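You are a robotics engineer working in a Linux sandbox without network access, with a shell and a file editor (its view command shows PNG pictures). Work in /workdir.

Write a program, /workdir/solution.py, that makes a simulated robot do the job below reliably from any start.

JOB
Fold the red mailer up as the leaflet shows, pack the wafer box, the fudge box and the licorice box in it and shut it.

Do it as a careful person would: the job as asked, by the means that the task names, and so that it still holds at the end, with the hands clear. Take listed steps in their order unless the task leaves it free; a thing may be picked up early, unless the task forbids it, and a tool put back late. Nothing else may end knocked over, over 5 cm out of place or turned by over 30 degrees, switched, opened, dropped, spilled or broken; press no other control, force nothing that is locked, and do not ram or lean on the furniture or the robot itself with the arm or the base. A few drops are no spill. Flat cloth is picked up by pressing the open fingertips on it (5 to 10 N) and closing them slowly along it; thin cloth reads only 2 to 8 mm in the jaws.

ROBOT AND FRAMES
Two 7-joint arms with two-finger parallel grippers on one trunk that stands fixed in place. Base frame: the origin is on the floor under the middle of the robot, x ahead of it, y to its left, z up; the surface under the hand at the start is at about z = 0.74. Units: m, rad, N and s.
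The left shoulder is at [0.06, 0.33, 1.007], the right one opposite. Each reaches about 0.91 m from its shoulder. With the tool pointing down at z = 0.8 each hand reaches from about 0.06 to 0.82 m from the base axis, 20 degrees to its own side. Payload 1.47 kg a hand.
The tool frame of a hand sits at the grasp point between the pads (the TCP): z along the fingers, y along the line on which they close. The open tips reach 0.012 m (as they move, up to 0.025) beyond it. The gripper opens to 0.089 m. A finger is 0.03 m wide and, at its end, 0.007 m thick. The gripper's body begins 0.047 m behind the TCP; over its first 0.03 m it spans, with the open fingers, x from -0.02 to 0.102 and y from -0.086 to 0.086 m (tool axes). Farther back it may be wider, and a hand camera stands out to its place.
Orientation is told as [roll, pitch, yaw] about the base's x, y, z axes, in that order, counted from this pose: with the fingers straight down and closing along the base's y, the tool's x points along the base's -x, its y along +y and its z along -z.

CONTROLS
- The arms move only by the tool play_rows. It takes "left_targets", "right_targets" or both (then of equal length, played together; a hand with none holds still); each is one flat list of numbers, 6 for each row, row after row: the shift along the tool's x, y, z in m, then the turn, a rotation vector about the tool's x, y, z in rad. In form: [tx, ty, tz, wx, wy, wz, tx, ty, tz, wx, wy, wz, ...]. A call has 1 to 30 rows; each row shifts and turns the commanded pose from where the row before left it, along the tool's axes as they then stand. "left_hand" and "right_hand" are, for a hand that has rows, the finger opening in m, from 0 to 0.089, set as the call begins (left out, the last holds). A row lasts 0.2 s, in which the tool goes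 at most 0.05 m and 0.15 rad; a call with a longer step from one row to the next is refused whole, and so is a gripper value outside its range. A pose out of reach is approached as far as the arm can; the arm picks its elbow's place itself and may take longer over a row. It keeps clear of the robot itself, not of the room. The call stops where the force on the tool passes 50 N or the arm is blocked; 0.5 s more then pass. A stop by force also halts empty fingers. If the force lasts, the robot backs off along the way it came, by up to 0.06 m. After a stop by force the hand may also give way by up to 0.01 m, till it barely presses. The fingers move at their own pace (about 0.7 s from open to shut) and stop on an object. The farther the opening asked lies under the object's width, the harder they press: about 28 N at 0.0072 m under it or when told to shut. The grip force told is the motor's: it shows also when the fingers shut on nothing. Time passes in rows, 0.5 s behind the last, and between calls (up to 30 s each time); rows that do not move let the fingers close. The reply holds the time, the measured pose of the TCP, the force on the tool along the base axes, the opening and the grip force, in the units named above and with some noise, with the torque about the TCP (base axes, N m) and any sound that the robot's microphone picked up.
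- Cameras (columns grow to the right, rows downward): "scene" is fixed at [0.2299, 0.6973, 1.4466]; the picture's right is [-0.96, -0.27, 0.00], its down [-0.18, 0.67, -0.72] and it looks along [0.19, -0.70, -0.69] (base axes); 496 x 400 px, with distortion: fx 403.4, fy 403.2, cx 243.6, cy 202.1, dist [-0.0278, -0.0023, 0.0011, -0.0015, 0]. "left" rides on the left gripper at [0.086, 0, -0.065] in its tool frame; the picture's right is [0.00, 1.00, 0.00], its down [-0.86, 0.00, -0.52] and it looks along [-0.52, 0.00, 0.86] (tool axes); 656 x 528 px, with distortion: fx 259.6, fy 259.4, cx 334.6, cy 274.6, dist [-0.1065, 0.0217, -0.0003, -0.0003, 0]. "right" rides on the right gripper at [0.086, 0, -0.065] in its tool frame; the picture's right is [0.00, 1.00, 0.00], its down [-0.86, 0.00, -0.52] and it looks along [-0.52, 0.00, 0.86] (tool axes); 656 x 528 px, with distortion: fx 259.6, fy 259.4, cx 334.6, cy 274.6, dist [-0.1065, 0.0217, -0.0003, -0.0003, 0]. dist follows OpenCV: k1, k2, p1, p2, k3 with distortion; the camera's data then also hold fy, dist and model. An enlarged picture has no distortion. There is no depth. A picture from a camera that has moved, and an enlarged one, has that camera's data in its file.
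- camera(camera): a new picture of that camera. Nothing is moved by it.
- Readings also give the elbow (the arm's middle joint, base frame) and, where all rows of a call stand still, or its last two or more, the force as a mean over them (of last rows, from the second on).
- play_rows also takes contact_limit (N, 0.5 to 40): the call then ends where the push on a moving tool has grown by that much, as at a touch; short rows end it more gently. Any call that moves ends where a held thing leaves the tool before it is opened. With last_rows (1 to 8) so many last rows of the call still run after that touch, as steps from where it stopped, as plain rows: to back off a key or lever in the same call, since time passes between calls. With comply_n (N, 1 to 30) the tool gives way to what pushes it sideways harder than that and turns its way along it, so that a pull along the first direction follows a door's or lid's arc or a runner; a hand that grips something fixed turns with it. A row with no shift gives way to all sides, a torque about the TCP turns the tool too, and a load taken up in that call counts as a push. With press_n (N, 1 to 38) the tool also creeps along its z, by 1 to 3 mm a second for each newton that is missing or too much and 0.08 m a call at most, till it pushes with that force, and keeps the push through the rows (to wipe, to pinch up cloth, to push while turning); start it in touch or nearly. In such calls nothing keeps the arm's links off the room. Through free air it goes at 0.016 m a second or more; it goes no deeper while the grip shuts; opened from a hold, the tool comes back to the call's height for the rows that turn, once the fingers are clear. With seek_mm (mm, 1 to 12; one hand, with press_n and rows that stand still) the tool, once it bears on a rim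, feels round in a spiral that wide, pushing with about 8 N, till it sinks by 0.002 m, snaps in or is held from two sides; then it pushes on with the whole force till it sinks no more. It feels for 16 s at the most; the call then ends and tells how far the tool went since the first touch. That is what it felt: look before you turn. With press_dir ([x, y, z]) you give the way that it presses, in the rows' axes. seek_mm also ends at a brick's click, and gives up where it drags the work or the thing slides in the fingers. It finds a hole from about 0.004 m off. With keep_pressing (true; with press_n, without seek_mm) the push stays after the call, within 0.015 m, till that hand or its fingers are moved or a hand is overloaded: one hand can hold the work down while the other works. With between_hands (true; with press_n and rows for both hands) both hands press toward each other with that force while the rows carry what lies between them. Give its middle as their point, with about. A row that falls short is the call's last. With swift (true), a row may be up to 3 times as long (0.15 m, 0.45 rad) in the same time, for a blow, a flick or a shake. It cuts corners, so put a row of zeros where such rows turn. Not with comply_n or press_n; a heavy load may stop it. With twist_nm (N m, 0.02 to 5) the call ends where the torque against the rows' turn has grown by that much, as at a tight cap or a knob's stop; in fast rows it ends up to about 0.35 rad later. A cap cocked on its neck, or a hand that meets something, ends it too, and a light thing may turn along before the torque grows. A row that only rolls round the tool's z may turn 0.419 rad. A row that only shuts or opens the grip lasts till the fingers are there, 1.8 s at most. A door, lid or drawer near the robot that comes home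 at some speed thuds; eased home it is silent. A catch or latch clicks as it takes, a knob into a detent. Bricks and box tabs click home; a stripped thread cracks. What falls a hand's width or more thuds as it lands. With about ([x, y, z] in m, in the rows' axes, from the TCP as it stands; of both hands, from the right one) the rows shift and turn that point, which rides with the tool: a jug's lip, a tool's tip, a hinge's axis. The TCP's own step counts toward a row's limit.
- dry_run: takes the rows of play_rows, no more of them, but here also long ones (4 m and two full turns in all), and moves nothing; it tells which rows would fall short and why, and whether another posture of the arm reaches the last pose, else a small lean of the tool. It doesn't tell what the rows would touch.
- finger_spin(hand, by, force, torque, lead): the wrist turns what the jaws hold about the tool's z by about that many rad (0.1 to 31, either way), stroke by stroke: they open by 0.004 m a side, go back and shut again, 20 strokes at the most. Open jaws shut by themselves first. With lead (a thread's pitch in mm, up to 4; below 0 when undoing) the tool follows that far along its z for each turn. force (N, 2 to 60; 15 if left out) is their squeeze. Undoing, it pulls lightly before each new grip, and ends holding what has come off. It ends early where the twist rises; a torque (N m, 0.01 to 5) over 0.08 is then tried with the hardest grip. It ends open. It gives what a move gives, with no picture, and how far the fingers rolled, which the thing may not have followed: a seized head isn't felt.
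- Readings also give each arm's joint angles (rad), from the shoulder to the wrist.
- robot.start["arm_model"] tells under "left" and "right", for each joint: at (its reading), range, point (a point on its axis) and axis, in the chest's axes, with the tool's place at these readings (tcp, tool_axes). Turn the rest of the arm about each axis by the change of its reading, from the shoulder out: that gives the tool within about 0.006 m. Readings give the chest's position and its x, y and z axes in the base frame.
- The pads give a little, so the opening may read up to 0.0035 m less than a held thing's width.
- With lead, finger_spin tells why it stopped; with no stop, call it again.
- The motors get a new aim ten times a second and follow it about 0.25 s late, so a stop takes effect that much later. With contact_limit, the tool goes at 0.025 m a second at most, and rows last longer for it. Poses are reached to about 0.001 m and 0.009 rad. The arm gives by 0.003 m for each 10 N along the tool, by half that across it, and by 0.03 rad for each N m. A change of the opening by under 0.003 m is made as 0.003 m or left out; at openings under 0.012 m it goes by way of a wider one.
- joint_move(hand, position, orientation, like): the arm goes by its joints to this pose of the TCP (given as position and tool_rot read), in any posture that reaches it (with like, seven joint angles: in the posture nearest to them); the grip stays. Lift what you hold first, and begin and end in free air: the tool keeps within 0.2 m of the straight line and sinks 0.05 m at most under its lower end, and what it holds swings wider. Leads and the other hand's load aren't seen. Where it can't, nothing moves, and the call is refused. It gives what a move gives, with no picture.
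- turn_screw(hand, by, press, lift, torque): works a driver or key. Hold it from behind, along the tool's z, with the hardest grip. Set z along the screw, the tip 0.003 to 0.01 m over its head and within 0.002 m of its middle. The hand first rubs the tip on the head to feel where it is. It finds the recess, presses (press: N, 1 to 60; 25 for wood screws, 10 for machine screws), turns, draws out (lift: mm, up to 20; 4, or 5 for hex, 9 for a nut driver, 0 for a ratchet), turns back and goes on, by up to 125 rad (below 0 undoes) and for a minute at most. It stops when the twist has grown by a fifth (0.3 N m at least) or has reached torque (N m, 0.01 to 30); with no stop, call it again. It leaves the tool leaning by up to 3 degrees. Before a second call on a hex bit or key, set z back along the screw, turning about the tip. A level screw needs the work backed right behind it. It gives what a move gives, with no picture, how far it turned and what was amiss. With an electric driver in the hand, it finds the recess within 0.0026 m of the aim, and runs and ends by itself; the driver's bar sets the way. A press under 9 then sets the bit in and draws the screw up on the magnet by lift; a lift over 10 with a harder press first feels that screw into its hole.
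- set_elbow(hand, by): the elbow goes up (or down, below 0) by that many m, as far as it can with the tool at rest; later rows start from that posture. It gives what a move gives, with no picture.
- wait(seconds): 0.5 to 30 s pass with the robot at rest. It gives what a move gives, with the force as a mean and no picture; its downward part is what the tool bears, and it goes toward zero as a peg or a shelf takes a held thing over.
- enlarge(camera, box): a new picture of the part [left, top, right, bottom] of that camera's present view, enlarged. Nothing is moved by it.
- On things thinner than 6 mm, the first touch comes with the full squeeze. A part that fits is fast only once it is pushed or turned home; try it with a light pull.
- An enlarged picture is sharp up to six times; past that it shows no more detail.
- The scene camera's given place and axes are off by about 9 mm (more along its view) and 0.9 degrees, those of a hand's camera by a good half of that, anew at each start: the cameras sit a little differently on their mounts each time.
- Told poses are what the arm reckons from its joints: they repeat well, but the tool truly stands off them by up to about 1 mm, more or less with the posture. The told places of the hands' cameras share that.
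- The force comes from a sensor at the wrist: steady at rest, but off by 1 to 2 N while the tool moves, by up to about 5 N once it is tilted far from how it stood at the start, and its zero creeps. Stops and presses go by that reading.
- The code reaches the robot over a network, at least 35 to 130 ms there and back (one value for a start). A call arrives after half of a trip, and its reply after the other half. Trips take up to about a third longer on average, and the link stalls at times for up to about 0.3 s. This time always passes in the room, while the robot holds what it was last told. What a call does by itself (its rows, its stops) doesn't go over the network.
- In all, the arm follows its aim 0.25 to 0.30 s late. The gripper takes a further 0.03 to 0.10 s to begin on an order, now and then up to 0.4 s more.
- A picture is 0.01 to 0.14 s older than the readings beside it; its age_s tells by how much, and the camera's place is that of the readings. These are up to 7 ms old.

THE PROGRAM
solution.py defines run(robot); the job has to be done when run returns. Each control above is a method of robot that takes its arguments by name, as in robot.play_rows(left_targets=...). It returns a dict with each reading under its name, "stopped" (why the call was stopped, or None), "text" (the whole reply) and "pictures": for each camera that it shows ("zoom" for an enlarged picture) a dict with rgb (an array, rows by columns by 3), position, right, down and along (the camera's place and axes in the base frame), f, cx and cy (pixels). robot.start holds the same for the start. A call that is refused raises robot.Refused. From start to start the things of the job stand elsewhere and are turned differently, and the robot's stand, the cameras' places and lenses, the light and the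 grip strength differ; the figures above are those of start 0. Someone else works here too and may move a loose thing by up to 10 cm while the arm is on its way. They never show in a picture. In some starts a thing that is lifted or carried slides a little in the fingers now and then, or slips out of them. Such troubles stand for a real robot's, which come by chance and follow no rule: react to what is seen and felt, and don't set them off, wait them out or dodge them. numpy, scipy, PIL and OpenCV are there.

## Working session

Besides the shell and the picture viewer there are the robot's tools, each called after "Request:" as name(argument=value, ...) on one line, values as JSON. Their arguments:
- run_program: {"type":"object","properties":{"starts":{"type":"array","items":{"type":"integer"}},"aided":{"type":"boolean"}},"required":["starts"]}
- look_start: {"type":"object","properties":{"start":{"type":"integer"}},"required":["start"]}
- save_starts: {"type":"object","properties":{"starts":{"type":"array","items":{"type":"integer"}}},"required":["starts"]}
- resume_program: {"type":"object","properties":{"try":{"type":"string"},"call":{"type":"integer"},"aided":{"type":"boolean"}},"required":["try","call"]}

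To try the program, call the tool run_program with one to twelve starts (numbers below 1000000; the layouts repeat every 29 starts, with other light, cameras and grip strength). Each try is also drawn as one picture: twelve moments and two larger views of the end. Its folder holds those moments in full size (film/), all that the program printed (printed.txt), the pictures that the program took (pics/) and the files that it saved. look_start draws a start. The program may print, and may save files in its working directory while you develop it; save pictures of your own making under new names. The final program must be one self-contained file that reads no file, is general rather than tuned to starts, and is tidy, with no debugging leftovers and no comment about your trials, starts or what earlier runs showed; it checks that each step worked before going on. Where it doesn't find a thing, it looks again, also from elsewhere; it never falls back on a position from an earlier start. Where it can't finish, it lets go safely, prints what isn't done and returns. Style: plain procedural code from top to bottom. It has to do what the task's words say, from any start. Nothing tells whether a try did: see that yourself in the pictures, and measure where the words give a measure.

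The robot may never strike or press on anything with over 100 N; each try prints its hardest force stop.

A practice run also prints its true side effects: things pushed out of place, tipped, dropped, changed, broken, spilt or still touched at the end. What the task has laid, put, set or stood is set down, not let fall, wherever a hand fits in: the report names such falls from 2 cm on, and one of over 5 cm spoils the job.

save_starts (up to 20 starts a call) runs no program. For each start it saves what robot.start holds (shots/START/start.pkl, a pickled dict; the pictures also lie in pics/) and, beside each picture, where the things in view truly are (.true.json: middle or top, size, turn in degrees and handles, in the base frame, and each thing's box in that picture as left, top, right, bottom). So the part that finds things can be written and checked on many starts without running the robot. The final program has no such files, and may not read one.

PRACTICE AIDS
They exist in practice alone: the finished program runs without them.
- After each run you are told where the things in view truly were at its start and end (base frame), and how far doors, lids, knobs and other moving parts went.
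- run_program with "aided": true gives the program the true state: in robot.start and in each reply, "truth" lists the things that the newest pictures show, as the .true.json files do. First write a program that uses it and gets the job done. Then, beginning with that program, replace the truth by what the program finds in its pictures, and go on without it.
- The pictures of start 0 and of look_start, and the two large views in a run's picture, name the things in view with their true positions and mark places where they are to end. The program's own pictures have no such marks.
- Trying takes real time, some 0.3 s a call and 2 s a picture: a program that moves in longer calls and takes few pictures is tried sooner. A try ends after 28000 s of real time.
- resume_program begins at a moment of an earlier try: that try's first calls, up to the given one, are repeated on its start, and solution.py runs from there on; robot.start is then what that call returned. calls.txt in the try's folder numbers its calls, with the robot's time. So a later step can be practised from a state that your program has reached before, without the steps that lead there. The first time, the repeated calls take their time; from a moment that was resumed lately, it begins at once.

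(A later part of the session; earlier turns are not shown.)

Request:
run_program(starts=[1472,1502,1533,1564])

```text
start 1472: the program ran to its end; ended at 1400 s after 779 calls; force stops 1, the hardest at 50 N; side effects: none; picture: runs/108_start1472/film.png
truly, at the start (base frame, m): red mailer middle [0.447, 0.102, 0.741], turned -69.0 degrees; wafer box middle [0.428, -0.378, 0.758], turned 140.0 degrees; red mailer inside top [0.451, 0.104, 0.743], turned -69.0 degrees; fudge box middle [0.477, -0.309, 0.759], turned 145.0 degrees; licorice box middle [0.526, -0.239, 0.758], turned 150.0 degrees; treat board middle [0.477, -0.309, 0.744], turned 145.0 degrees; red mailer front wall middle [0.37, 0.073, 0.741], turned to 0.0 degrees (shut 90.0, open 0.0); red mailer back wall middle [0.524, 0.132, 0.741], turned to -0.0 degrees (shut 90.0, open 0.0); red mailer right outer wall middle [0.492, -0.014, 0.741], turned to -0.0 degrees (shut 90.0, open 0.0); red mailer right front ear middle [0.411, -0.032, 0.741], turned to -0.0 degrees (shut 90.0, open 0.0); red mailer right back ear middle [0.563, 0.027, 0.741], turned to 0.0 degrees (shut 90.0, open 0.0); red mailer right wall top middle [0.504, -0.047, 0.741], turned to -0.0 degrees (shut 90.0, open 0.0); red mailer left outer wall middle [0.402, 0.219, 0.741], turned to -0.0 degrees (shut 90.0, open 0.0); red mailer right inner wall middle [0.517, -0.078, 0.741], turned to -0.0 degrees (shut 90.0, open 0.0); red mailer left front ear middle [0.33, 0.178, 0.741], turned to -0.0 degrees (shut 90.0, open 0.0); red mailer left back ear middle [0.482, 0.237, 0.741], turned to 0.0 degrees (shut 90.0, open 0.0)
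truly, at the end (base frame, m): red mailer left wall top middle [0.501, 0.262, 0.804], turned to 93.2 degrees (shut 90.0, open 0.0); red mailer left outer wall middle [0.502, 0.265, 0.773], turned to 89.6 degrees (shut 90.0, open 0.0); red mailer left lid wing middle [0.503, 0.25, 0.78], turned to 98.2 degrees (shut 90.0, open 0.0); red mailer left inner wall middle [0.501, 0.258, 0.773], turned to 86.2 degrees (shut 90.0, open 0.0); red mailer right wall top middle [0.495, 0.082, 0.804], turned to 93.0 degrees (shut 90.0, open 0.0); treat board middle [0.477, -0.309, 0.744], turned 145.0 degrees; red mailer right outer wall middle [0.494, 0.078, 0.773], turned to 89.6 degrees (shut 90.0, open 0.0); red mailer right inner wall middle [0.495, 0.085, 0.773], turned to 86.3 degrees (shut 90.0, open 0.0); red mailer lid middle [0.498, 0.172, 0.802], turned to 91.4 degrees (shut 90.0, open 0.0); red mailer front wall middle [0.446, 0.174, 0.773], turned to 89.3 degrees (shut 90.0, open 0.0); red mailer back wall middle [0.549, 0.17, 0.773], turned to 91.1 degrees (shut 90.0, open 0.0)
truly, parts that move: red mailer front wall turns from 90 (shut) to 0 (open) degrees: 0 at the start, 0 to 147.3 on the way, 89.3 at the end; red mailer back wall turns from 90 (shut) to 0 (open) degrees: -0 at the start, -0 to 145.2 on the way, 91.1 at the end; red mailer right outer wall turns from 90 (shut) to 0 (open) degrees: -0 at the start, -0.1 to 90.5 on the way, 89.6 at the end; red mailer right front ear turns from 90 (shut) to 0 (open) degrees: -0 at the start, -28.9 to 163.6 on the way, 89.4 at the end; red mailer right back ear turns from 90 (shut) to 0 (open) degrees: 0 at the start, -20.7 to 164.5 on the way, 89.4 at the end; red mailer right wall top turns from 90 (shut) to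 0 (open) degrees: -0 at the start, -0.4 to 94.6 on the way, 93 at the end; red mailer left outer wall turns from 90 (shut) to 0 (open) degrees: -0 at the start, -0 to 90.6 on the way, 89.6 at the end; red mailer right inner wall turns from 90 (shut) to 0 (open) degrees: -0 at the start, -0 to 139.9 on the way, 86.3 at the end
Trouble while trying to lift the back wall: the hold on the mailer was lost (stopped in row 28 (right hand): the force on the tool passed its limit at 50 N (the readings are from after the stop); the commanded pose is now the measured one).
The mailer is folded, packed and shut.

start 1502: the program ran to its end; ended at 1270 s after 746 calls; force stops 0; side effects: none; picture: runs/108_start1502/film.png
truly, at the start (base frame, m): red mailer middle [0.366, 0.168, 0.741], turned -117.0 degrees; wafer box middle [0.421, -0.201, 0.758], turned 91.0 degrees; red mailer inside top [0.37, 0.166, 0.743], turned -117.0 degrees; fudge box middle [0.506, -0.192, 0.759], turned 96.0 degrees; licorice box middle [0.59, -0.183, 0.758], turned 101.0 degrees; red mailer back wall middle [0.441, 0.131, 0.741], turned to -0.0 degrees (shut 90.0, open 0.0); red mailer lid middle [0.514, 0.094, 0.741], turned to -0.0 degrees (shut 90.0, open 0.0); red mailer left back ear middle [0.49, 0.232, 0.741], turned to 0.0 degrees (shut 90.0, open 0.0); treat board middle [0.506, -0.192, 0.744], turned 96.0 degrees; red mailer right back ear middle [0.389, 0.031, 0.741], turned to 0.0 degrees (shut 90.0, open 0.0); red mailer left lid wing middle [0.56, 0.189, 0.741], turned to 0.0 degrees (shut 90.0, open 0.0); red mailer right lid wing middle [0.467, 0.0, 0.741], turned to 0.0 degrees (shut 90.0, open 0.0); red mailer left outer wall middle [0.422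, 0.28, 0.741], turned to -0.0 degrees (shut 90.0, open 0.0); red mailer right outer wall middle [0.311, 0.056, 0.741], turned to -0.0 degrees (shut 90.0, open 0.0); red mailer tuck flap middle [0.583, 0.06, 0.741], turned to -0.0 degrees (shut 90.0, open 0.0); red mailer front wall middle [0.292, 0.205, 0.741], turned to 0.0 degrees (shut 90.0, open 0.0)
truly, at the end (base frame, m): red mailer left wall top middle [0.505, 0.261, 0.804], turned to 92.5 degrees (shut 90.0, open 0.0); treat board middle [0.506, -0.192, 0.744], turned 96.0 degrees; red mailer left outer wall middle [0.505, 0.265, 0.773], turned to 89.6 degrees (shut 90.0, open 0.0); red mailer right wall top middle [0.49, 0.081, 0.804], turned to 92.2 degrees (shut 90.0, open 0.0); red mailer left inner wall middle [0.504, 0.257, 0.774], turned to 86.8 degrees (shut 90.0, open 0.0); red mailer left lid wing middle [0.505, 0.249, 0.78], turned to 99.3 degrees (shut 90.0, open 0.0); red mailer right outer wall middle [0.49, 0.078, 0.773], turned to 89.6 degrees (shut 90.0, open 0.0); red mailer right inner wall middle [0.49, 0.085, 0.774], turned to 87.2 degrees (shut 90.0, open 0.0); red mailer lid middle [0.498, 0.171, 0.802], turned to 91.4 degrees (shut 90.0, open 0.0); red mailer front wall middle [0.446, 0.176, 0.773], turned to 89.2 degrees (shut 90.0, open 0.0); red mailer tuck flap middle [0.449, 0.175, 0.772], turned to 88.2 degrees (shut 90.0, open 0.0); red mailer back wall middle [0.548, 0.167, 0.773], turned to 91.1 degrees (shut 90.0, open 0.0)
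truly, parts that move: red mailer back wall turns from 90 (shut) to 0 (open) degrees: -0 at the start, -0 to 145.4 on the way, 91.1 at the end; red mailer lid turns from 90 (shut) to 0 (open) degrees: -0 at the start, -2.8 to 91.5 on the way, 91.4 at the end; red mailer left back ear turns from 90 (shut) to 0 (open) degrees: 0 at the start, -21.3 to 172 on the way, 89.4 at the end; red mailer right back ear turns from 90 (shut) to 0 (open) degrees: 0 at the start, -21.3 to 172 on the way, 89.5 at the end; red mailer left lid wing turns from 90 (shut) to 0 (open) degrees: 0 at the start, -2.1 to 172 on the way, 99.3 at the end; red mailer right lid wing turns from 90 (shut) to 0 (open) degrees: 0 at the start, -1.5 to 164.8 on the way, 94.7 at the end; red mailer left outer wall turns from 90 (shut) to 0 (open) degrees: -0 at the start, -0 to 90.8 on the way, 89.6 at the end; red mailer right outer wall turns from 90 (shut) to 0 (open) degrees: -0 at the start, -0 to 90.6 on the way, 89.6 at the end
The mailer is folded, packed and shut.

start 1533: the program ran to its end; ended at 1389 s after 777 calls; force stops 1, the hardest at 50 N; side effects: none; picture: runs/108_start1533/film.png
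truly, at the start (base frame, m): red mailer middle [0.461, 0.172, 0.741], turned -137.0 degrees; wafer box middle [0.552, -0.254, 0.758], turned -121.0 degrees; red mailer inside top [0.464, 0.169, 0.743], turned -137.0 degrees; fudge box middle [0.476, -0.217, 0.759], turned -116.0 degrees; licorice box middle [0.399, -0.179, 0.758], turned -111.0 degrees; red mailer left back ear middle [0.599, 0.19, 0.741], turned to 0.0 degrees (shut 90.0, open 0.0); red mailer left lid wing middle [0.65, 0.124, 0.741], turned to 0.0 degrees (shut 90.0, open 0.0); red mailer left outer wall middle [0.552, 0.258, 0.741], turned to -0.0 degrees (shut 90.0, open 0.0); red mailer left wall top middle [0.577, 0.282, 0.741], turned to -0.0 degrees (shut 90.0, open 0.0); red mailer left inner wall middle [0.602, 0.305, 0.741], turned to -0.0 degrees (shut 90.0, open 0.0); treat board middle [0.476, -0.217, 0.744], turned -116.0 degrees; red mailer back wall middle [0.518, 0.111, 0.741], turned to -0.0 degrees (shut 90.0, open 0.0); red mailer lid middle [0.574, 0.052, 0.741], turned to -0.0 degrees (shut 90.0, open 0.0); red mailer left front ear middle [0.487, 0.308, 0.741], turned to -0.0 degrees (shut 90.0, open 0.0); red mailer right lid wing middle [0.498, -0.02, 0.741], turned to 0.0 degrees (shut 90.0, open 0.0); red mailer tuck flap middle [0.627, -0.004, 0.741], turned to -0.0 degrees (shut 90.0, open 0.0)
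truly, at the end (base frame, m): red mailer middle [0.499, 0.171, 0.741], turned -92.0 degrees; red mailer left wall top middle [0.502, 0.261, 0.804], turned to 93.2 degrees (shut 90.0, open 0.0); treat board middle [0.476, -0.217, 0.744], turned -116.0 degrees; red mailer left outer wall middle [0.503, 0.264, 0.773], turned to 89.6 degrees (shut 90.0, open 0.0); red mailer left lid wing middle [0.504, 0.25, 0.779], turned to 96.3 degrees (shut 90.0, open 0.0); red mailer right wall top middle [0.496, 0.081, 0.804], turned to 93.0 degrees (shut 90.0, open 0.0); red mailer left inner wall middle [0.502, 0.257, 0.773], turned to 86.1 degrees (shut 90.0, open 0.0); red mailer right outer wall middle [0.496, 0.078, 0.773], turned to 89.6 degrees (shut 90.0, open 0.0); red mailer right lid wing middle [0.498, 0.091, 0.779], turned to 94.5 degrees (shut 90.0, open 0.0); red mailer right inner wall middle [0.496, 0.085, 0.773], turned to 86.3 degrees (shut 90.0, open 0.0); red mailer lid middle [0.5, 0.171, 0.802], turned to 91.4 degrees (shut 90.0, open 0.0); red mailer front wall middle [0.447, 0.173, 0.773], turned to 89.3 degrees (shut 90.0, open 0.0); red mailer back wall middle [0.55, 0.169, 0.773], turned to 91.1 degrees (shut 90.0, open 0.0)
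truly, parts that move: red mailer left back ear turns from 90 (shut) to 0 (open) degrees: 0 at the start, -21.1 to 166.2 on the way, 89.5 at the end; red mailer left lid wing turns from 90 (shut) to 0 (open) degrees: 0 at the start, -2.3 to 167.4 on the way, 96.3 at the end; red mailer left outer wall turns from 90 (shut) to 0 (open) degrees: -0 at the start, -0 to 90.7 on the way, 89.6 at the end; red mailer left wall top turns from 90 (shut) to 0 (open) degrees: -0 at the start, -0.2 to 94.9 on the way, 93.2 at the end; red mailer left inner wall turns from 90 (shut) to 0 (open) degrees: -0 at the start, -0 to 140.7 on the way, 86.1 at the end; red mailer back wall turns from 90 (shut) to 0 (open) degrees: -0 at the start, -0 to 145.3 on the way, 91.1 at the end; red mailer lid turns from 90 (shut) to 0 (open) degrees: -0 at the start, -1.2 to 91.5 on the way, 91.4 at the end; red mailer left front ear turns from 90 (shut) to 0 (open) degrees: -0 at the start, -33.3 to 165.1 on the way, 89.4 at the end
Trouble while trying to lift the back wall: the hold on the mailer was lost (stopped in row 28 (right hand): the force on the tool passed its limit at 50 N (the readings are from after the stop); the commanded pose is now the measured one).
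The mailer is folded, packed and shut.

start 1564: the program ran to its end; ended at 1274 s after 750 calls; force stops 0; side effects: none; picture: runs/108_start1564/film.png
truly, at the start (base frame, m): red mailer middle [0.524, 0.153, 0.741], turned -93.0 degrees; wafer box middle [0.695, -0.252, 0.758], turned -106.0 degrees; red mailer inside top [0.528, 0.153, 0.743], turned -93.0 degrees; fudge box middle [0.612, -0.236, 0.759], turned -101.0 degrees; licorice box middle [0.529, -0.22, 0.758], turned -96.0 degrees; treat board middle [0.612, -0.236, 0.744], turned -101.0 degrees; red mailer front wall middle [0.442, 0.158, 0.741], turned to 0.0 degrees (shut 90.0, open 0.0); red mailer right front ear middle [0.437, 0.045, 0.741], turned to -0.0 degrees (shut 90.0, open 0.0); red mailer right inner wall middle [0.514, -0.04, 0.741], turned to -0.0 degrees (shut 90.0, open 0.0); red mailer right outer wall middle [0.518, 0.029, 0.741], turned to -0.0 degrees (shut 90.0, open 0.0); red mailer right wall top middle [0.516, -0.006, 0.741], turned to -0.0 degrees (shut 90.0, open 0.0); red mailer left front ear middle [0.449, 0.27, 0.741], turned to -0.0 degrees (shut 90.0, open 0.0); red mailer left outer wall middle [0.531, 0.278, 0.741], turned to -0.0 degrees (shut 90.0, open 0.0); red mailer right back ear middle [0.6, 0.037, 0.741], turned to 0.0 degrees (shut 90.0, open 0.0); red mailer back wall middle [0.607, 0.149, 0.741], turned to -0.0 degrees (shut 90.0, open 0.0); red mailer left wall top middle [0.532, 0.313, 0.741], turned to -0.0 degrees (shut 90.0, open 0.0)
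truly, at the end (base frame, m): red mailer left wall top middle [0.476, 0.261, 0.804], turned to 93.1 degrees (shut 90.0, open 0.0); red mailer left outer wall middle [0.476, 0.265, 0.773], turned to 89.6 degrees (shut 90.0, open 0.0); red mailer left lid wing middle [0.478, 0.251, 0.779], turned to 95.2 degrees (shut 90.0, open 0.0); red mailer left inner wall middle [0.476, 0.258, 0.773], turned to 86.2 degrees (shut 90.0, open 0.0); red mailer right wall top middle [0.488, 0.081, 0.804], turned to 92.2 degrees (shut 90.0, open 0.0); red mailer right outer wall middle [0.489, 0.078, 0.773], turned to 89.6 degrees (shut 90.0, open 0.0); red mailer right lid wing middle [0.489, 0.091, 0.779], turned to 94.7 degrees (shut 90.0, open 0.0); red mailer right inner wall middle [0.488, 0.085, 0.774], turned to 87.2 degrees (shut 90.0, open 0.0); treat board middle [0.612, -0.236, 0.744], turned -101.0 degrees; red mailer lid middle [0.483, 0.171, 0.802], turned to 91.4 degrees (shut 90.0, open 0.0); red mailer front wall middle [0.43, 0.168, 0.773], turned to 89.3 degrees (shut 90.0, open 0.0); red mailer back wall middle [0.533, 0.175, 0.773], turned to 91.1 degrees (shut 90.0, open 0.0)
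truly, parts that move: red mailer front wall turns from 90 (shut) to 0 (open) degrees: 0 at the start, 0 to 147.7 on the way, 89.3 at the end; red mailer right front ear turns from 90 (shut) to 0 (open) degrees: -0 at the start, -31 to 166.1 on the way, 89.5 at the end; red mailer right inner wall turns from 90 (shut) to 0 (open) degrees: -0 at the start, -0 to 135.6 on the way, 87.2 at the end; red mailer right outer wall turns from 90 (shut) to 0 (open) degrees: -0 at the start, -0 to 91.5 on the way, 89.6 at the end; red mailer right wall top turns from 90 (shut) to 0 (open) degrees: -0 at the start, -0.2 to 94.1 on the way, 92.2 at the end; red mailer left front ear turns from 90 (shut) to 0 (open) degrees: -0 at the start, -31 to 167.2 on the way, 89.6 at the end; red mailer left outer wall turns from 90 (shut) to 0 (open) degrees: -0 at the start, -0 to 90.8 on the way, 89.6 at the end; red mailer right back ear turns from 90 (shut) to 0 (open) degrees: 0 at the start, -21.3 to 168 on the way, 89.4 at the end
The mailer is folded, packed and shut.
```

```bash
cd /workdir && python tmp/fin.py tmp/fin108.png runs/108_* && ls runs/108_start1472 && grep -n -i "stopped\|limit" runs/108_start1472/calls.txt | head; grep -n -i "50 N" runs/108_start1533/calls.txt | head; head -5 runs/108_start1472/calls.txt; ls tmp src; cat final.sh build.sh
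```

```text
calls.txt
film
film.png
pics
printed.txt
solution.py
1 4.0 s set_elbow
2 4.9 s set_elbow
3 5.8 s play_rows
4 7.8 s joint_move
5 9.7 s joint_move
src:
a_core.py
b_model.py
b_vision.py
b_world.py
c_steps.py
d_run.py
dev.py

tmp:
a.png
b.png
b5.py
b6.py
b7.py
b8.py
b9.py
b_model_v1.py
b_vision_v1.py
b_vision_v2.py
b_world.bak
boxviews.pkl
c1.py
c_steps_v1.py
cal.py
cal77.pkl
cal_092_start30.pkl
cal_092_start33.pkl
cal_092_start40.pkl
cal_094_start40.pkl
cal_094_start44.pkl
cal_094_start45.pkl
cal_094_start48.pkl
cal_094_start49.pkl
cal_094_start50.pkl
dt.py
e1_full.py
e1_survey.py
e2.py
ed.py
ex.py
fin.py
fin108.png
fin_v2.png
fin_v3a.png
fin_v4a.png
fin_v4b.png
final_v2.py
final_v3.py
final_v4.py
g9.py
goals.py
j1.py
k1.py
k2.py
k3.py
k4.py
k5.py
lay.py
leaf.png
lg.py
m.png
m1.py
m2.py
m3.py
m4.py
miny.py
mk.py
mk2.py
mk3.py
moves.pkl
o.png
o1
o2
o3
p1.py
p10.py
p11.py
p12.py
p13.py
p14.py
p15.py
p16.py
p17.py
p18.py
p2.py
p3.py
p4.py
p5.py
p6.py
p7.py
p8.py
q1.py
q2.py
q3.py
r1.py
r2.py
reach.py
rect.py
s1.py
s2.py
scenes0.png
scenes1.png
scenes2.png
src_ctx11a
src_ctx12a
src_ctx13a
sw1.py
sw2.py
sw3.py
sw4.py
swings.pkl
t1.py
t2.py
t3.py
t4.py
t5.py
t6.py
v1.py
v2.py
v3.py
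v4.py
v5.py
v6.py
w1.py
w2.py
w3.py
w4.py
w5.py
w6.py
w7.py
w8.py
wall.py
x.png
#!/bin/bash
# builds the final program: no overlay, no notes
cd /workdir; cat src/a_core.py src/b_*.py src/c_steps.py src/d_run.py | grep -v "^ *note(" | grep -v "S\['debug'\]" | sed -E "s/D\.get\('cycles', (.*)\):$/\1:/" > solution.py; python3 -c "import ast;ast.parse(open('solution.py').read())"; grep -n "note\|debug\|D\.\|D\[" solution.py; wc -l solution.py
#!/bin/bash
cd /workdir; cat src/a_core.py src/b_*.py src/c_steps.py src/dev.py e1.py > solution.py; python3 -c "import ast;ast.parse(open('solution.py').read())"
```

View /workdir/tmp/fin108.png

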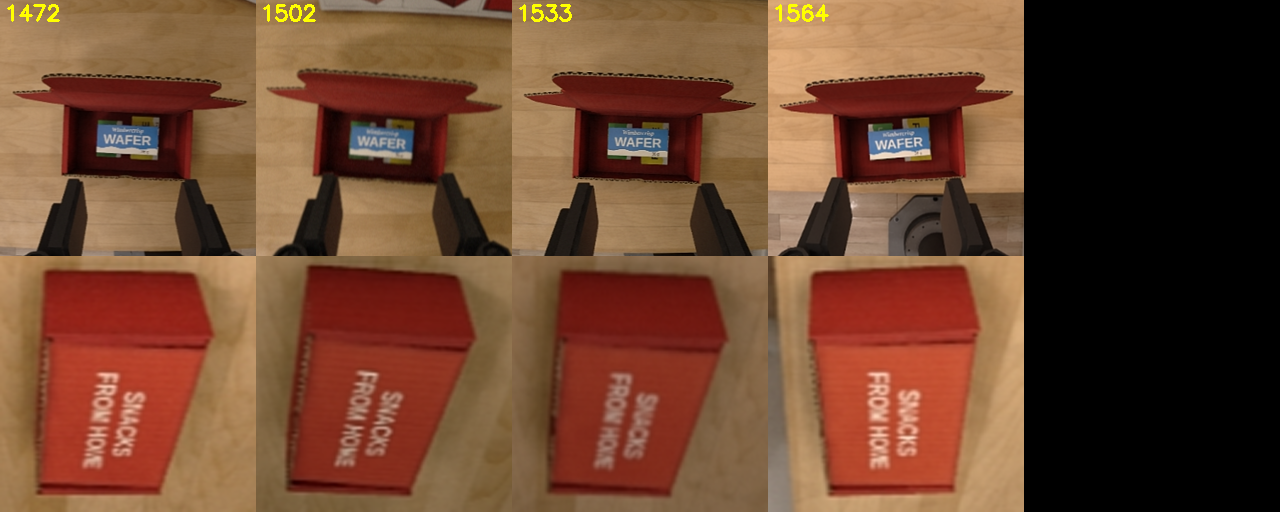

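```bash
cd /workdir && cat src/dev.py; echo ------; cat e1.py; echo ------; cat tmp/lg.py; echo -----; sed -n 60,175p runs/108_start1472/calls.txt | awk '{printf "%s:%s:%s  ", $1,$2,substr($4,1,4)} END {print ""}'; ls runs/108_start1472/pics | grep png | head -120 | tr '\n' ' '
```

```text
# ================= DEV OVERLAY =================
import pickle, json, types, traceback
np.set_printoptions(precision=1, suppress=True, linewidth=200)
ARM={"left": {"at": [0.49777, -0.05655, 0.04625, 1.9724, 0.00297, 1.22592, -2.5981], "range": [[-3.05433, 3.05433], [-2.02458, 2.05949], [-3.05433, 3.05433], [-0.05236, 3.15905], [-3.05433, 3.05433], [-1.65806, 3.10669], [-3.05433, 3.05433]], "point": [[0.06, 0.33, 0.0], [0.06, 0.33, 0.0], [0.0454, 0.3379, 0.2925], [0.0903, 0.3108, 0.2955], [0.3886, 0.1305, 0.2526], [0.3886, 0.1305, 0.2526], [0.4536, 0.0912, 0.1556]], "axis": [[0.0, 0.0, -1.0], [0.4775, 0.8786, 0.0], [0.0497, -0.027, -0.9984], [0.5175, 0.8557, 0.0026], [-0.8057, 0.4863, 0.3382], [0.5167, 0.8562, -0.0001], [0.0002, 0.0, 1.0]], "tcp": [0.4536, 0.0912, 0.0058], "tool_axes": [[-1.0, -0.0005, 0.0002], [-0.0005, 1.0, 0.0], [-0.0002, 0.0, -1.0]]}, "right": {"at": [-1.12277, -0.62116, 0.96325, 2.1478, 0.50475, 1.40639, 2.78991], "range": [[-3.05433, 3.05433], [-2.02458, 2.05949], [-3.05433, 3.05433], [-0.05236, 3.15905], [-3.05433, 3.05433], [-1.65806, 3.10669], [-3.05433, 3.05433]], "point": [[0.06, -0.33, 0.0], [0.06, -0.33, 0.0], [-0.0139, -0.1763, 0.2383], [0.0355, -0.1796, 0.2557], [0.3762, -0.2642, 0.266], [0.3762, -0.2642, 0.266], [0.4474, -0.2904, 0.1689]], "axis": [[0.0, 0.0, 1.0], [0.9013, 0.4332, 0.0], [-0.2521, 0.5245, 0.8132], [0.2253, 0.8491, -0.4778], [0.9262, -0.3388, -0.1652], [0.3434, 0.9392, -0.001], [-0.0018, -0.0004, -1.0]], "tcp": [0.4471, -0.2904, 0.0191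], "tool_axes": [[-1.0, -0.0012, 0.0018], [-0.0012, 1.0, -0.0004], [-0.0018, -0.0004, -1.0]]}}
EDGE=[.19,.395,.335,.25,.24,.395,.395,.285,.39,.195,.38,.39,.285,.23,.39,.385,.30,.21,.295,.205,.245,.23,.285,.21,.295,.26,.375,.39,.40]
LAY=[[318, 139], [559, 110], [526, 63], [413, 24], [410, 77], [539, 146], [560, 141], [467, 112], [559, 191], [354, 171], [554, 108], [503, 151], [510, 27], [440, 136], [582, 86], [502, 178], [475, 156], [306, 197], [448, 173], [353, 152], [392, 153], [356, 216], [447, 102], [366, 168], [433, 155], [461, 172], [557, 37], [524, 153], [605, 130]]
D={'log':[],'T':{},'pics':0,'seen':set()}
TN={'front wall':'front','back wall':'back','lid':'lid','tuck flap':'tuck'}
for _h in SIDE: TN.update({_h+' front ear':_h+' front ear',_h+' back ear':_h+' back ear',_h+' lid wing':_h+' wing',_h+' outer wall':_h+' outer',_h+' wall top':_h+' top',_h+' inner wall':_h+' inner'})
short=lambda k:''.join(w[0] for w in k.split()) if ' ' in k else k
def wrap_robot(robot):
    def make(n):
        def f(**k):
            try: r=getattr(robot,n)(**k)
            except robot.Refused as e:
                if str(e)[:60] not in D['seen']: print('  [%d] refused'%len(D['log']),str(e)[:200])
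                D['seen'].add(str(e)[:60]); raise
            T={t['name'].replace('red mailer ',''):t for t in r.get('truth',[])}; D['T'].update(T); D['now']=T
            D['log'].append((n,k,{a:b for a,b in r.items() if a not in('pictures',)},{c:{a:b for a,b in p.items() if a!='rgb'} for c,p in r.get('pictures',{}).items()},D.get('tag')))
            if n=='set_elbow': print(' E%d'%len(D['log']),end='')
            for nm,t in T.items():
                if nm.endswith(' box') or nm in('red mailer','treat board'):
                    c=np.array([*np.array(t['centre'])*1000,t['yaw']]); o=D.setdefault('pos',{}).get(nm)
                    if o is not None and np.abs(c-o)[:3].max()>15 and not(nm=='red mailer' and ('press_n' in k or max(c[2],o[2])>746)) and not (nm.endswith(' box') and (S['taken from'] is not None or len(D['log'])>450)): print('  [%d] JUMP %s %s->%s'%(len(D['log']),nm,o,c))
                    D['pos'][nm]=c
            for l in r['text'].split('\n'):
                if n in('camera','enlarge') or l.startswith(('stops so far','t: ','left_','right_','chest ','left joints allow','right joints allow','hardest press')) or 'left the tool' in l or n=='set_elbow' and 'out of reach' in l or 'as much as was asked' in l: continue
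                print('  [%d] %s'%(len(D['log']),l[:170]))
            return r
        return f
    st=dict(robot.start)
    if 'left_position' not in st: st=robot.wait(seconds=0.5)
    st.setdefault('arm_model',ARM)
    D['T'].update({t['name'].replace('red mailer ',''):t for t in st.get('truth',[])})
    return types.SimpleNamespace(start=st,Refused=robot.Refused,**{n:make(n) for n in('play_rows','joint_move','wait','camera','enlarge','set_elbow','dry_run')})
def true_place(T=None):
    T=T or D['T']; m=T['red mailer']; c=np.array(m['centre'])*1000; a=wrap(m['yaw']+90); num=den=0
    for k,(u,v) in {'front wall':(-51.5,0),'back wall':(51.5,0),'left outer wall':(0,93.4),'right outer wall':(0,-93.4)}.items():
        if k in T:
            d=turn(z=-a)@(np.array(T[k]['pivot'])*1000-c)
            if np.hypot(d[0]-u,d[1]-v)<3: num+=u*d[1]-v*d[0]; den+=u*u+v*v
    return np.array([c[0],c[1],a+np.degrees(num/(den+12000))])
def true_fold(T=None): return {TN[k]:t['now'] for k,t in (T or D['T']).items() if k in TN and 'now' in t}
def true_boxes(): return {n:np.array([*(np.array(D['T'][n+' box']['centre'])*1000-TABLE),D['T'][n+' box']['yaw']]) for n in BOXES if n+' box' in D['T']}
def true_look(hand,*a,**k):
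    import sys
    D['tag']=sys._getframe(1).f_code.co_name+':'+sys._getframe(2).f_code.co_name
    for c in D.get('cams',lambda h:[h])(hand): S['robot'].camera(camera=c)
    if 'red mailer' not in D['now']: S['robot'].camera(camera='scene')
    D['tag']=None
    S['held at']={h:measured(h)[0] for h in SIDE}
    old=S['place']; S['place']=true_place(); S['fold'].update(true_fold()); S['boxes']=true_boxes()
    if np.hypot(*(S['place']-old)[:2])>6 or abs(S['place'][2]-old[2])>2.5: print('  moved',S['place']-old,'->',S['place'])
def note(tag,hand=None):
    if tag.split()[0] in D.get('mute',()): return
    if tag.startswith('box '):
        t=D['T'].get(tag.split()[1]+' box'); print(' ',len(D['log']),tag[4:],'true',to_mailer((np.array(t['centre'])*1000-TABLE,DOWN))[0],t['yaw']%180); return
    F=true_fold(); last=D.setdefault('lastfold',{}); ch=' '.join('%s=%.0f'%(short(k),v) for k,v in F.items() if abs(v-last.get(k,0))>2.5); last.update({k:v for k,v in F.items() if abs(v-last.get(k,0))>2.5})
    d=true_place()-S['place']
    print('%d %s:'%(len(D['log']),tag),*(('F',force(hand).round(0),'w%.0f'%opening(hand)) if hand else ()),ch,d if np.abs(d).max()>2.5 else '')
def dev_run(robot,job):
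    try:
        begin(wrap_robot(robot))
        if 0:
            S['place']=true_place(); k=int(np.argmin(np.linalg.norm(np.array(LAY)-S['place'][:2],axis=1))); S['table']=(EDGE[k]*1000,EDGE[k]*1000+450); S['boxes']=true_boxes(); S['fold'].update(true_fold())
        job()
    except Exception as e:
        print('FAILED',repr(e),[f.name+':%d'%f.lineno for f in traceback.extract_tb(e.__traceback__)][1:])
    pickle.dump(D['log'],open('log.pkl','wb'))

def _watch(f,getc):
    def g(*a):
        import sys
        creases=getc(a); D['tag']=sys._getframe(1).f_code.co_name+':'+sys._getframe(2).f_code.co_name; tag=D['tag']
        try: return f(*a)
        finally:
            D['tag']=None
            if 'red mailer' in D['T']:
                e=S['place']-true_place(); F=true_fold(); c=' '.join('%s=%.0f/%.0f'%(short(k),S['fold'][k],F.get(k,-99)) for k in creases)
                bad=(np.abs(e).max()>3.5 or abs(e[2])>1.5) and S['fold']['floor']<5 or S['debug'][2]<45 or S['debug'][3]>0.2
                if bad: print('  [%d] look %s err %s %s'%(len(D['log']),tag,e,S['debug']))
                if c: print(' ',len(D['log']),c,end='')
    return g
look=_watch(look,lambda a:a[1:]); look_round=_watch(look_round,lambda a:list(a[0]))
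------
D['mute']=('pressed','peel','front','back','ear','side','stage','down','picked','wing','tuck','entered','seen','slid','onflap','rolled','box')
DROPS={}   # layout: {box: [v at which the fingers open...]}
def job():
    global put_in
    D['tag']='survey'; survey(); D['tag']=None; B=true_boxes()
    k=int(np.argmin(np.linalg.norm(np.array(LAY)-S['place'][:2],axis=1)))
    print('layout',k,'err',S['place']-true_place(),'table',[int(x) for x in S['table']],'boxes',[int(np.abs(S['boxes'][n][:3]-B[n][:3]).max()) if n in S['boxes'] and n in B else None for n in BOXES])
    plain=put_in
    def put_in(name,u,v,floor,yaw):
        todo=DROPS.get(k,{}).get(name)
        if not todo: return plain(name,u,v,floor,yaw)
        v=todo.pop(0); w=BOXES[name]['size'][1]; rotation=turn(0,-18 if yaw else 0)@turn(z=yaw)@aim(0,-18)
        way=[tip_at(u-10,a,b,rotation,w) for a,b in((-230,125),(-180,90),(v,90))]
        swing_to(RIGHT,way); move(RIGHT,way); print('DROP',name,v); move(RIGHT,[way[-1]]*3,grip=w+4)
    for words,action,*step in STEPS[:9]:
        carry_out(words,action,*step)
    note('end')
def run(robot):
    def j():
        S['place']=np.zeros(3); job()
    dev_run(robot,j)
------
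import sys,pickle,glob,numpy as np
sys.path.insert(0,'/workdir')
from off import *
np.set_printoptions(precision=1,suppress=True,linewidth=220)
d=glob.glob('/workdir/runs/%s'%(sys.argv[1].replace(':','_start') if ':' in sys.argv[1] else sys.argv[1]+'_*'))[0]; L=pickle.load(open(d+'/log.pkl','rb')); a,b=int(sys.argv[2]),int(sys.argv[3]); TT={}; last={}
for i in range(0,min(b,len(L))):
    n,k,r,p,tag=L[i]
    TT.update({t['name'].replace('red mailer ',''):t for t in r.get('truth',[])})
    if i<a-1: continue
    h=k.get('hand') or ('left' if 'left_targets' in k else 'right' if 'right_targets' in k else None)
    o='%d %s'%(i+1,n[:5]); S['place']=true_place(TT); S['reading']=r
    if h: o+=' %s n%d %s tip%s F%s w%.0f'%(h[0],len(k.get(h+'_targets',[]))//6,''.join('%s%s'%(x[0],k[x]) for x in('press_n','contact_limit') if x in k),tip_now(h),force(h).round(0),opening(h))
    if h and 'o' in sys.argv[4:]: o+=' other%s F%s'%(measured(OTHER[h])[0],force(OTHER[h]).round(0))
    if h and 'q' in sys.argv[4:]: o+=' q%s'%np.round(r[h+'_joint angles'],2).tolist()
    F=true_fold(TT); ch={k:v for k,v in F.items() if abs(v-last.get(k,0))>1.5}; last.update(ch)
    if np.abs(S['place']-last.get('place',0)).max()>1.2: o+=' M%s'%S['place']; last['place']=S['place']
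    print(o,' '.join('%s=%.0f'%(short(k),v) for k,v in ch.items()),tag or '')
-----
60:94.8:play  61:96.7:play  62:99.8:play  63:100.7:play  64:103.4:join  65:103.5:came  66:103.7:came  67:105.7:play  68:107.8:play  69:109.7:play  70:111.4:play  71:114.4:play  72:115.5:play  73:122.0:play  74:123.3:play  75:123.5:came  76:123.6:came  77:125.3:play  78:127.2:play  79:128.1:play  80:130.8:play  81:131.9:play  82:138.5:play  83:141.0:play  84:142.7:play  85:145.6:play  86:161.3:wait  87:164.8:play  88:165.6:play  89:168.1:join  90:170.2:play  91:171.9:play  92:174.6:join  93:176.7:play  94:176.8:came  95:177.0:came  96:177.1:came  97:178.7:play  98:183.9:join  99:184.0:came  100:184.2:came  101:184.3:came  102:186.3:play  103:187.4:play  104:189.5:play  105:191.8:play  106:192.7:play  107:197.5:join  108:197.6:came  109:197.8:came  110:199.6:play  111:200.9:play  112:202.8:play  113:203.8:play  114:206.4:play  115:207.5:play  116:213.7:play  117:215.0:play  118:219.8:join  119:221.9:play  120:223.6:play  121:228.8:join  122:230.9:play  123:231.0:came  124:231.1:came  125:231.3:came  126:232.9:play  127:238.1:join  128:238.2:came  129:238.4:came  130:238.5:came  131:240.6:play  132:241.6:play  133:243.5:play  134:245.8:play  135:246.7:play  136:251.6:join  137:251.7:came  138:251.9:came  139:253.8:play  140:255.1:play  141:256.9:play  142:257.8:play  143:260.6:play  144:261.7:play  145:268.2:play  146:269.3:play  147:269.5:came  148:269.6:came  149:271.7:play  150:273.7:play  151:274.6:play  152:277.6:play  153:278.6:play  154:285.2:play  155:289.1:play  156:292.7:wait  157:295.2:play  158:296.1:play  159:298.1:join  160:299.9:join  161:301.7:join  162:303.5:join  163:305.2:join  164:307.3:play  165:309.6:play  166:314.8:join  167:316.9:play  168:317.0:came  169:317.1:came  170:317.3:came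  171:319.0:play  172:322.3:join  173:322.4:came  174:322.5:came  175:322.7:came  
000_left.png 000_right.png 000_scene.png 013_left.png 014_scene.png 017_left.png 018_scene.png 020_left.png 021_scene.png 023_left.png 024_scene.png 029_right.png 032_right.png 034_right.png 037_right.png 040_scene.png 041_left.png 042_right.png 046_scene.png 047_left.png 048_right.png 058_scene.png 059_left.png 060_right.png 068_scene.png 069_left.png 070_right.png 078_scene.png 079_right.png 091_scene.png 092_right.png 114_scene.png 115_left.png 116_right.png 119_scene.png 120_left.png 121_right.png 129_scene.png 130_left.png 146_scene.png 147_left.png 148_right.png 151_scene.png 152_left.png 153_right.png 161_scene.png 162_left.png 172_scene.png 173_left.png 195_scene.png 196_left.png 197_right.png 200_scene.png 201_left.png 202_right.png 209_scene.png 210_left.png 227_scene.png 228_left.png 229_right.png 232_scene.png 233_left.png 234_right.png 242_scene.png 243_left.png 244_right.png 250_scene.png 251_left.png 252_right.png 259_scene.png 260_right.png 277_scene.png 278_right.png 289_scene.png 290_right.png 297_scene.png 298_left.png 299_right.png 302_scene.png 303_left.png 304_right.png 311_scene.png 312_left.png 324_scene.png 325_left.png 336_scene.png 337_left.png 344_scene.png 345_left.png 346_right.png 349_scene.png 350_left.png 351_right.png 358_scene.png 359_left.png 368_scene.png 369_left.png 377_scene.png 378_left.png 397_scene.png 398_left.png 399_right.png 402_scene.png 403_left.png 404_right.png 411_scene.png 412_right.png 421_scene.png 422_right.png 430_scene.png 431_right.png 450_scene.png 451_left.png 452_right.png 455_scene.png 456_left.png 457_right.png 468_scene.png 469_right.png 505_scene.png 
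```

```bash
cd /workdir && sed -n 60,175p runs/108_start1533/calls.txt | awk '{printf "%s:%s:%s  ", $1,$2,substr($4,1,4)} END {print ""}'; ls runs/108_start1533/pics | grep png | head -120 | tr '\n' ' '; ls runs/107_start1352
```

```text
60:94.8:play  61:95.8:play  62:96.8:play  63:97.0:came  64:97.1:came  65:97.2:came  66:98.7:play  67:102.7:join  68:104.4:play  69:105.2:play  70:107.9:join  71:108.0:came  72:108.1:came  73:108.2:came  74:109.8:play  75:110.9:play  76:112.7:play  77:115.8:play  78:116.7:play  79:119.3:join  80:119.4:came  81:119.5:came  82:121.5:play  83:122.8:play  84:124.7:play  85:125.6:play  86:128.3:play  87:129.3:play  88:135.8:play  89:137.2:play  90:137.4:came  91:137.5:came  92:139.2:play  93:141.0:play  94:141.9:play  95:144.4:play  96:145.5:play  97:152.2:play  98:154.7:play  99:156.3:play  100:159.2:play  101:174.9:wait  102:179.2:play  103:180.0:play  104:182.7:join  105:184.7:play  106:186.4:play  107:188.9:join  108:191.0:play  109:191.1:came  110:191.2:came  111:191.4:came  112:193.8:play  113:199.1:join  114:199.2:came  115:199.3:came  116:199.5:came  117:201.5:play  118:202.6:play  119:204.5:play  120:206.8:play  121:207.7:play  122:212.5:join  123:212.6:came  124:212.8:came  125:214.8:play  126:216.1:play  127:217.9:play  128:218.7:play  129:221.8:play  130:222.8:play  131:228.9:play  132:230.2:play  133:235.0:join  134:237.1:play  135:238.8:play  136:243.9:join  137:246.0:play  138:246.1:came  139:246.3:came  140:246.4:came  141:248.0:play  142:253.2:join  143:253.3:came  144:253.5:came  145:253.6:came  146:255.6:play  147:256.7:play  148:258.5:play  149:260.8:play  150:261.7:play  151:266.5:join  152:266.6:came  153:266.8:came  154:268.6:play  155:269.9:play  156:271.7:play  157:272.6:play  158:275.5:play  159:276.6:play  160:283.1:play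  161:284.2:play  162:284.3:came  163:284.4:came  164:286.4:play  165:288.2:play  166:289.1:play  167:291.9:play  168:293.0:play  169:299.5:play  170:303.1:play  171:306.8:wait  172:309.2:play  173:310.1:play  174:312.1:join  175:313.9:join  
000_left.png 000_right.png 000_scene.png 013_left.png 014_scene.png 017_left.png 018_scene.png 020_left.png 021_scene.png 023_left.png 024_scene.png 029_right.png 032_right.png 034_right.png 037_right.png 040_scene.png 041_left.png 042_right.png 046_scene.png 047_left.png 048_right.png 058_scene.png 059_left.png 060_right.png 063_scene.png 064_left.png 065_right.png 075_scene.png 076_left.png 077_right.png 084_scene.png 085_left.png 086_right.png 094_scene.png 095_right.png 106_scene.png 107_right.png 129_scene.png 130_left.png 131_right.png 134_scene.png 135_left.png 136_right.png 144_scene.png 145_left.png 161_scene.png 162_left.png 163_right.png 166_scene.png 167_left.png 168_right.png 175_scene.png 176_left.png 186_scene.png 187_left.png 209_scene.png 210_left.png 211_right.png 214_scene.png 215_left.png 216_right.png 223_scene.png 224_left.png 241_scene.png 242_left.png 243_right.png 246_scene.png 247_left.png 248_right.png 256_scene.png 257_left.png 258_right.png 264_scene.png 265_left.png 266_right.png 273_scene.png 274_right.png 291_scene.png 292_right.png 303_scene.png 304_right.png 311_scene.png 312_left.png 313_right.png 316_scene.png 317_left.png 318_right.png 325_scene.png 326_left.png 338_scene.png 339_left.png 350_scene.png 351_left.png 358_scene.png 359_left.png 360_right.png 363_scene.png 364_left.png 365_right.png 372_scene.png 373_left.png 382_scene.png 383_left.png 391_scene.png 392_left.png 411_scene.png 412_left.png 413_right.png 416_scene.png 417_left.png 418_right.png 425_scene.png 426_right.png 435_scene.png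 436_right.png 444_scene.png 445_right.png 464_scene.png 465_left.png 466_right.png calls.txt
film
film.png
log.pkl
pics
printed.txt
solution.py
```

```bash
cd /workdir && cat > solution.py <<'EOF'
def run(robot):
    print(robot.start['text'])
    for c in ('scene','left','right'):
        r = robot.camera(camera=c)
        if c == 'scene':
            for t in r.get('truth', []):
                if t['name'] in ('red mailer','red mailer back wall','red mailer lid','red mailer left lid wing'): print(t['name'], t['centre'], t.get('yaw'), t.get('now'))
EOF
```

```text
(no output)
```

Request:
resume_program(try="108_start1472", call=116, aided=true)

```text
start 1472: the program ran to its end; ended at 214 s after 3 calls; force stops 1, the hardest at 50 N; side effects: treat box is still touched; picture: runs/109_start1472/film.png
truly, at the start (base frame, m): red mailer middle [0.447, 0.102, 0.741], turned -69.0 degrees; wafer box middle [0.428, -0.378, 0.758], turned 140.0 degrees; red mailer inside top [0.451, 0.104, 0.743], turned -69.0 degrees; fudge box middle [0.477, -0.309, 0.759], turned 145.0 degrees; licorice box middle [0.526, -0.239, 0.758], turned 150.0 degrees; treat board middle [0.477, -0.309, 0.744], turned 145.0 degrees; red mailer front wall middle [0.37, 0.073, 0.741], turned to 0.0 degrees (shut 90.0, open 0.0); red mailer back wall middle [0.524, 0.132, 0.741], turned to -0.0 degrees (shut 90.0, open 0.0); red mailer right outer wall middle [0.492, -0.014, 0.741], turned to -0.0 degrees (shut 90.0, open 0.0); red mailer right front ear middle [0.411, -0.032, 0.741], turned to -0.0 degrees (shut 90.0, open 0.0); red mailer right back ear middle [0.563, 0.027, 0.741], turned to 0.0 degrees (shut 90.0, open 0.0); red mailer right wall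 top middle [0.504, -0.047, 0.741], turned to -0.0 degrees (shut 90.0, open 0.0); red mailer left outer wall middle [0.402, 0.219, 0.741], turned to -0.0 degrees (shut 90.0, open 0.0); red mailer right inner wall middle [0.517, -0.078, 0.741], turned to -0.0 degrees (shut 90.0, open 0.0); red mailer left front ear middle [0.33, 0.178, 0.741], turned to -0.0 degrees (shut 90.0, open 0.0); red mailer left back ear middle [0.482, 0.237, 0.741], turned to 0.0 degrees (shut 90.0, open 0.0)
truly, at the end (base frame, m): red mailer middle [0.465, 0.175, 0.741], turned -87.0 degrees; wafer box middle [0.428, -0.378, 0.758], turned 140.0 degrees; fudge box middle [0.477, -0.309, 0.759], turned 145.0 degrees; licorice box middle [0.526, -0.239, 0.758], turned 150.0 degrees; red mailer front wall middle [0.413, 0.172, 0.773], turned to 87.8 degrees (shut 90.0, open 0.0); red mailer left lid wing middle [0.624, 0.288, 0.742], turned to 0.8 degrees (shut 90.0, open 0.0); red mailer left outer wall middle [0.459, 0.299, 0.742], turned to 0.0 degrees (shut 90.0, open 0.0); red mailer left front ear middle [0.402, 0.283, 0.771], turned to -14.0 degrees (shut 90.0, open 0.0); red mailer back wall middle [0.548, 0.179, 0.742], turned to 0.4 degrees (shut 90.0, open 0.0); red mailer left back ear middle [0.541, 0.291, 0.742], turned to 0.0 degrees (shut 90.0, open 0.0); red mailer left wall top middle [0.457, 0.334, 0.742], turned to -0.0 degrees (shut 90.0, open 0.0); red mailer lid middle [0.63, 0.183, 0.742], turned to -0.5 degrees (shut 90.0, open 0.0); red mailer tuck flap middle [0.707, 0.187, 0.742], turned to -0.1 degrees (shut 90.0, open 0.0); red mailer left inner wall middle [0.456, 0.368, 0.742], turned to 0.0 degrees (shut 90.0, open 0.0); red mailer right lid wing middle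 [0.635, 0.078, 0.742], turned to -0.1 degrees (shut 90.0, open 0.0); red mailer right inner wall middle [0.475, -0.019, 0.742], turned to -0.0 degrees (shut 90.0, open 0.0)
truly, parts that move: red mailer front wall turns from 90 (shut) to 0 (open) degrees: 0 at the start, 0 to 147.3 on the way, 87.8 at the end; red mailer back wall turns from 90 (shut) to 0 (open) degrees: -0 at the start, -0 to 0.4 on the way, 0.4 at the end; red mailer right outer wall turns from 90 (shut) to 0 (open) degrees: -0 at the start, -0 to -0 on the way, 0 at the end; red mailer right front ear turns from 90 (shut) to 0 (open) degrees: -0 at the start, -28.9 to -0 on the way, -14 at the end; red mailer right back ear turns from 90 (shut) to 0 (open) degrees: 0 at the start, 0 to 0 on the way, 0 at the end; red mailer right wall top turns from 90 (shut) to 0 (open) degrees: -0 at the start, -0 to -0 on the way, 0 at the end; red mailer left outer wall turns from 90 (shut) to 0 (open) degrees: -0 at the start, -0 to -0 on the way, 0 at the end; red mailer right inner wall turns from 90 (shut) to 0 (open) degrees: -0 at the start, -0 to -0 on the way, -0 at the end
t: 213.7
left_position: [0.6509, 0.3044, 0.8227]
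left_tool_rot: [0.001, -0.033, 0.377]
left_ft_force: [0.1, 0.9, -0.5]
left_wrist_torque: [-0.09, 0.02, 0.01]
left_gripper_width: 0.0
left_gripper_force: 21.1
left_joint angles: [-0.611, 0.731, 0.815, 1.693, -0.648, 0.972, -2.321]
left_elbow: [0.264, 0.426, 1.201]
right_position: [0.459, 0.2102, 0.7677]
right_tool_rot: [0.372, -0.136, 0.023]
right_ft_force: [0.9, 0.2, 1.9]
right_wrist_torque: [0.11, 0.04, 0.01]
right_gripper_width: 0.0
right_gripper_force: 0.0
right_joint angles: [0.644, 0.77, 0.297, 1.721, -0.136, 0.312, -2.244]
right_elbow: [0.2429, -0.1741, 1.1819]
left joints allow a turn about the tool's z of: [0.873, -6.283]
chest position: [-0.0003, 0.0001, 1.0071]
chest axes: [[1.0, 0.0001, 0.0002], [-0.0001, 1.0, -0.0001], [-0.0002, 0.0001, 1.0]]
stops so far: 1, the hardest at 50 N
stopped in row 28 (right hand): the force on the tool passed its limit at 50 N (the readings are from after the stop); the commanded pose is now the measured one
red mailer [0.465, 0.175, 0.741] -87.0 None
red mailer left lid wing [0.624, 0.288, 0.742] None 0.8
red mailer back wall [0.548, 0.179, 0.742] None 0.4
red mailer lid [0.63, 0.183, 0.742] None -0.5
```

```bash
cd /workdir && ls runs/109_start1472/pics | tail -8; python - <<'EOF'
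import glob
from PIL import Image
fs=sorted(glob.glob('runs/109_start1472/pics/*.png'))[-3:]
ims=[Image.open(f).convert('RGB') for f in fs]
ims[0]=ims[0].resize((992,800))
W=Image.new('RGB',(992+656,1056))
W.paste(ims[0],(0,0));W.paste(ims[1],(992,0));W.paste(ims[2],(992,528));W.save('tmp/a.png');print(fs)
EOF
```

```text
143_scene.json
143_scene.png
144_left.json
144_left.png
145_right.json
145_right.png
['runs/109_start1472/pics/143_scene.png', 'runs/109_start1472/pics/144_left.png', 'runs/109_start1472/pics/145_right.png']
```

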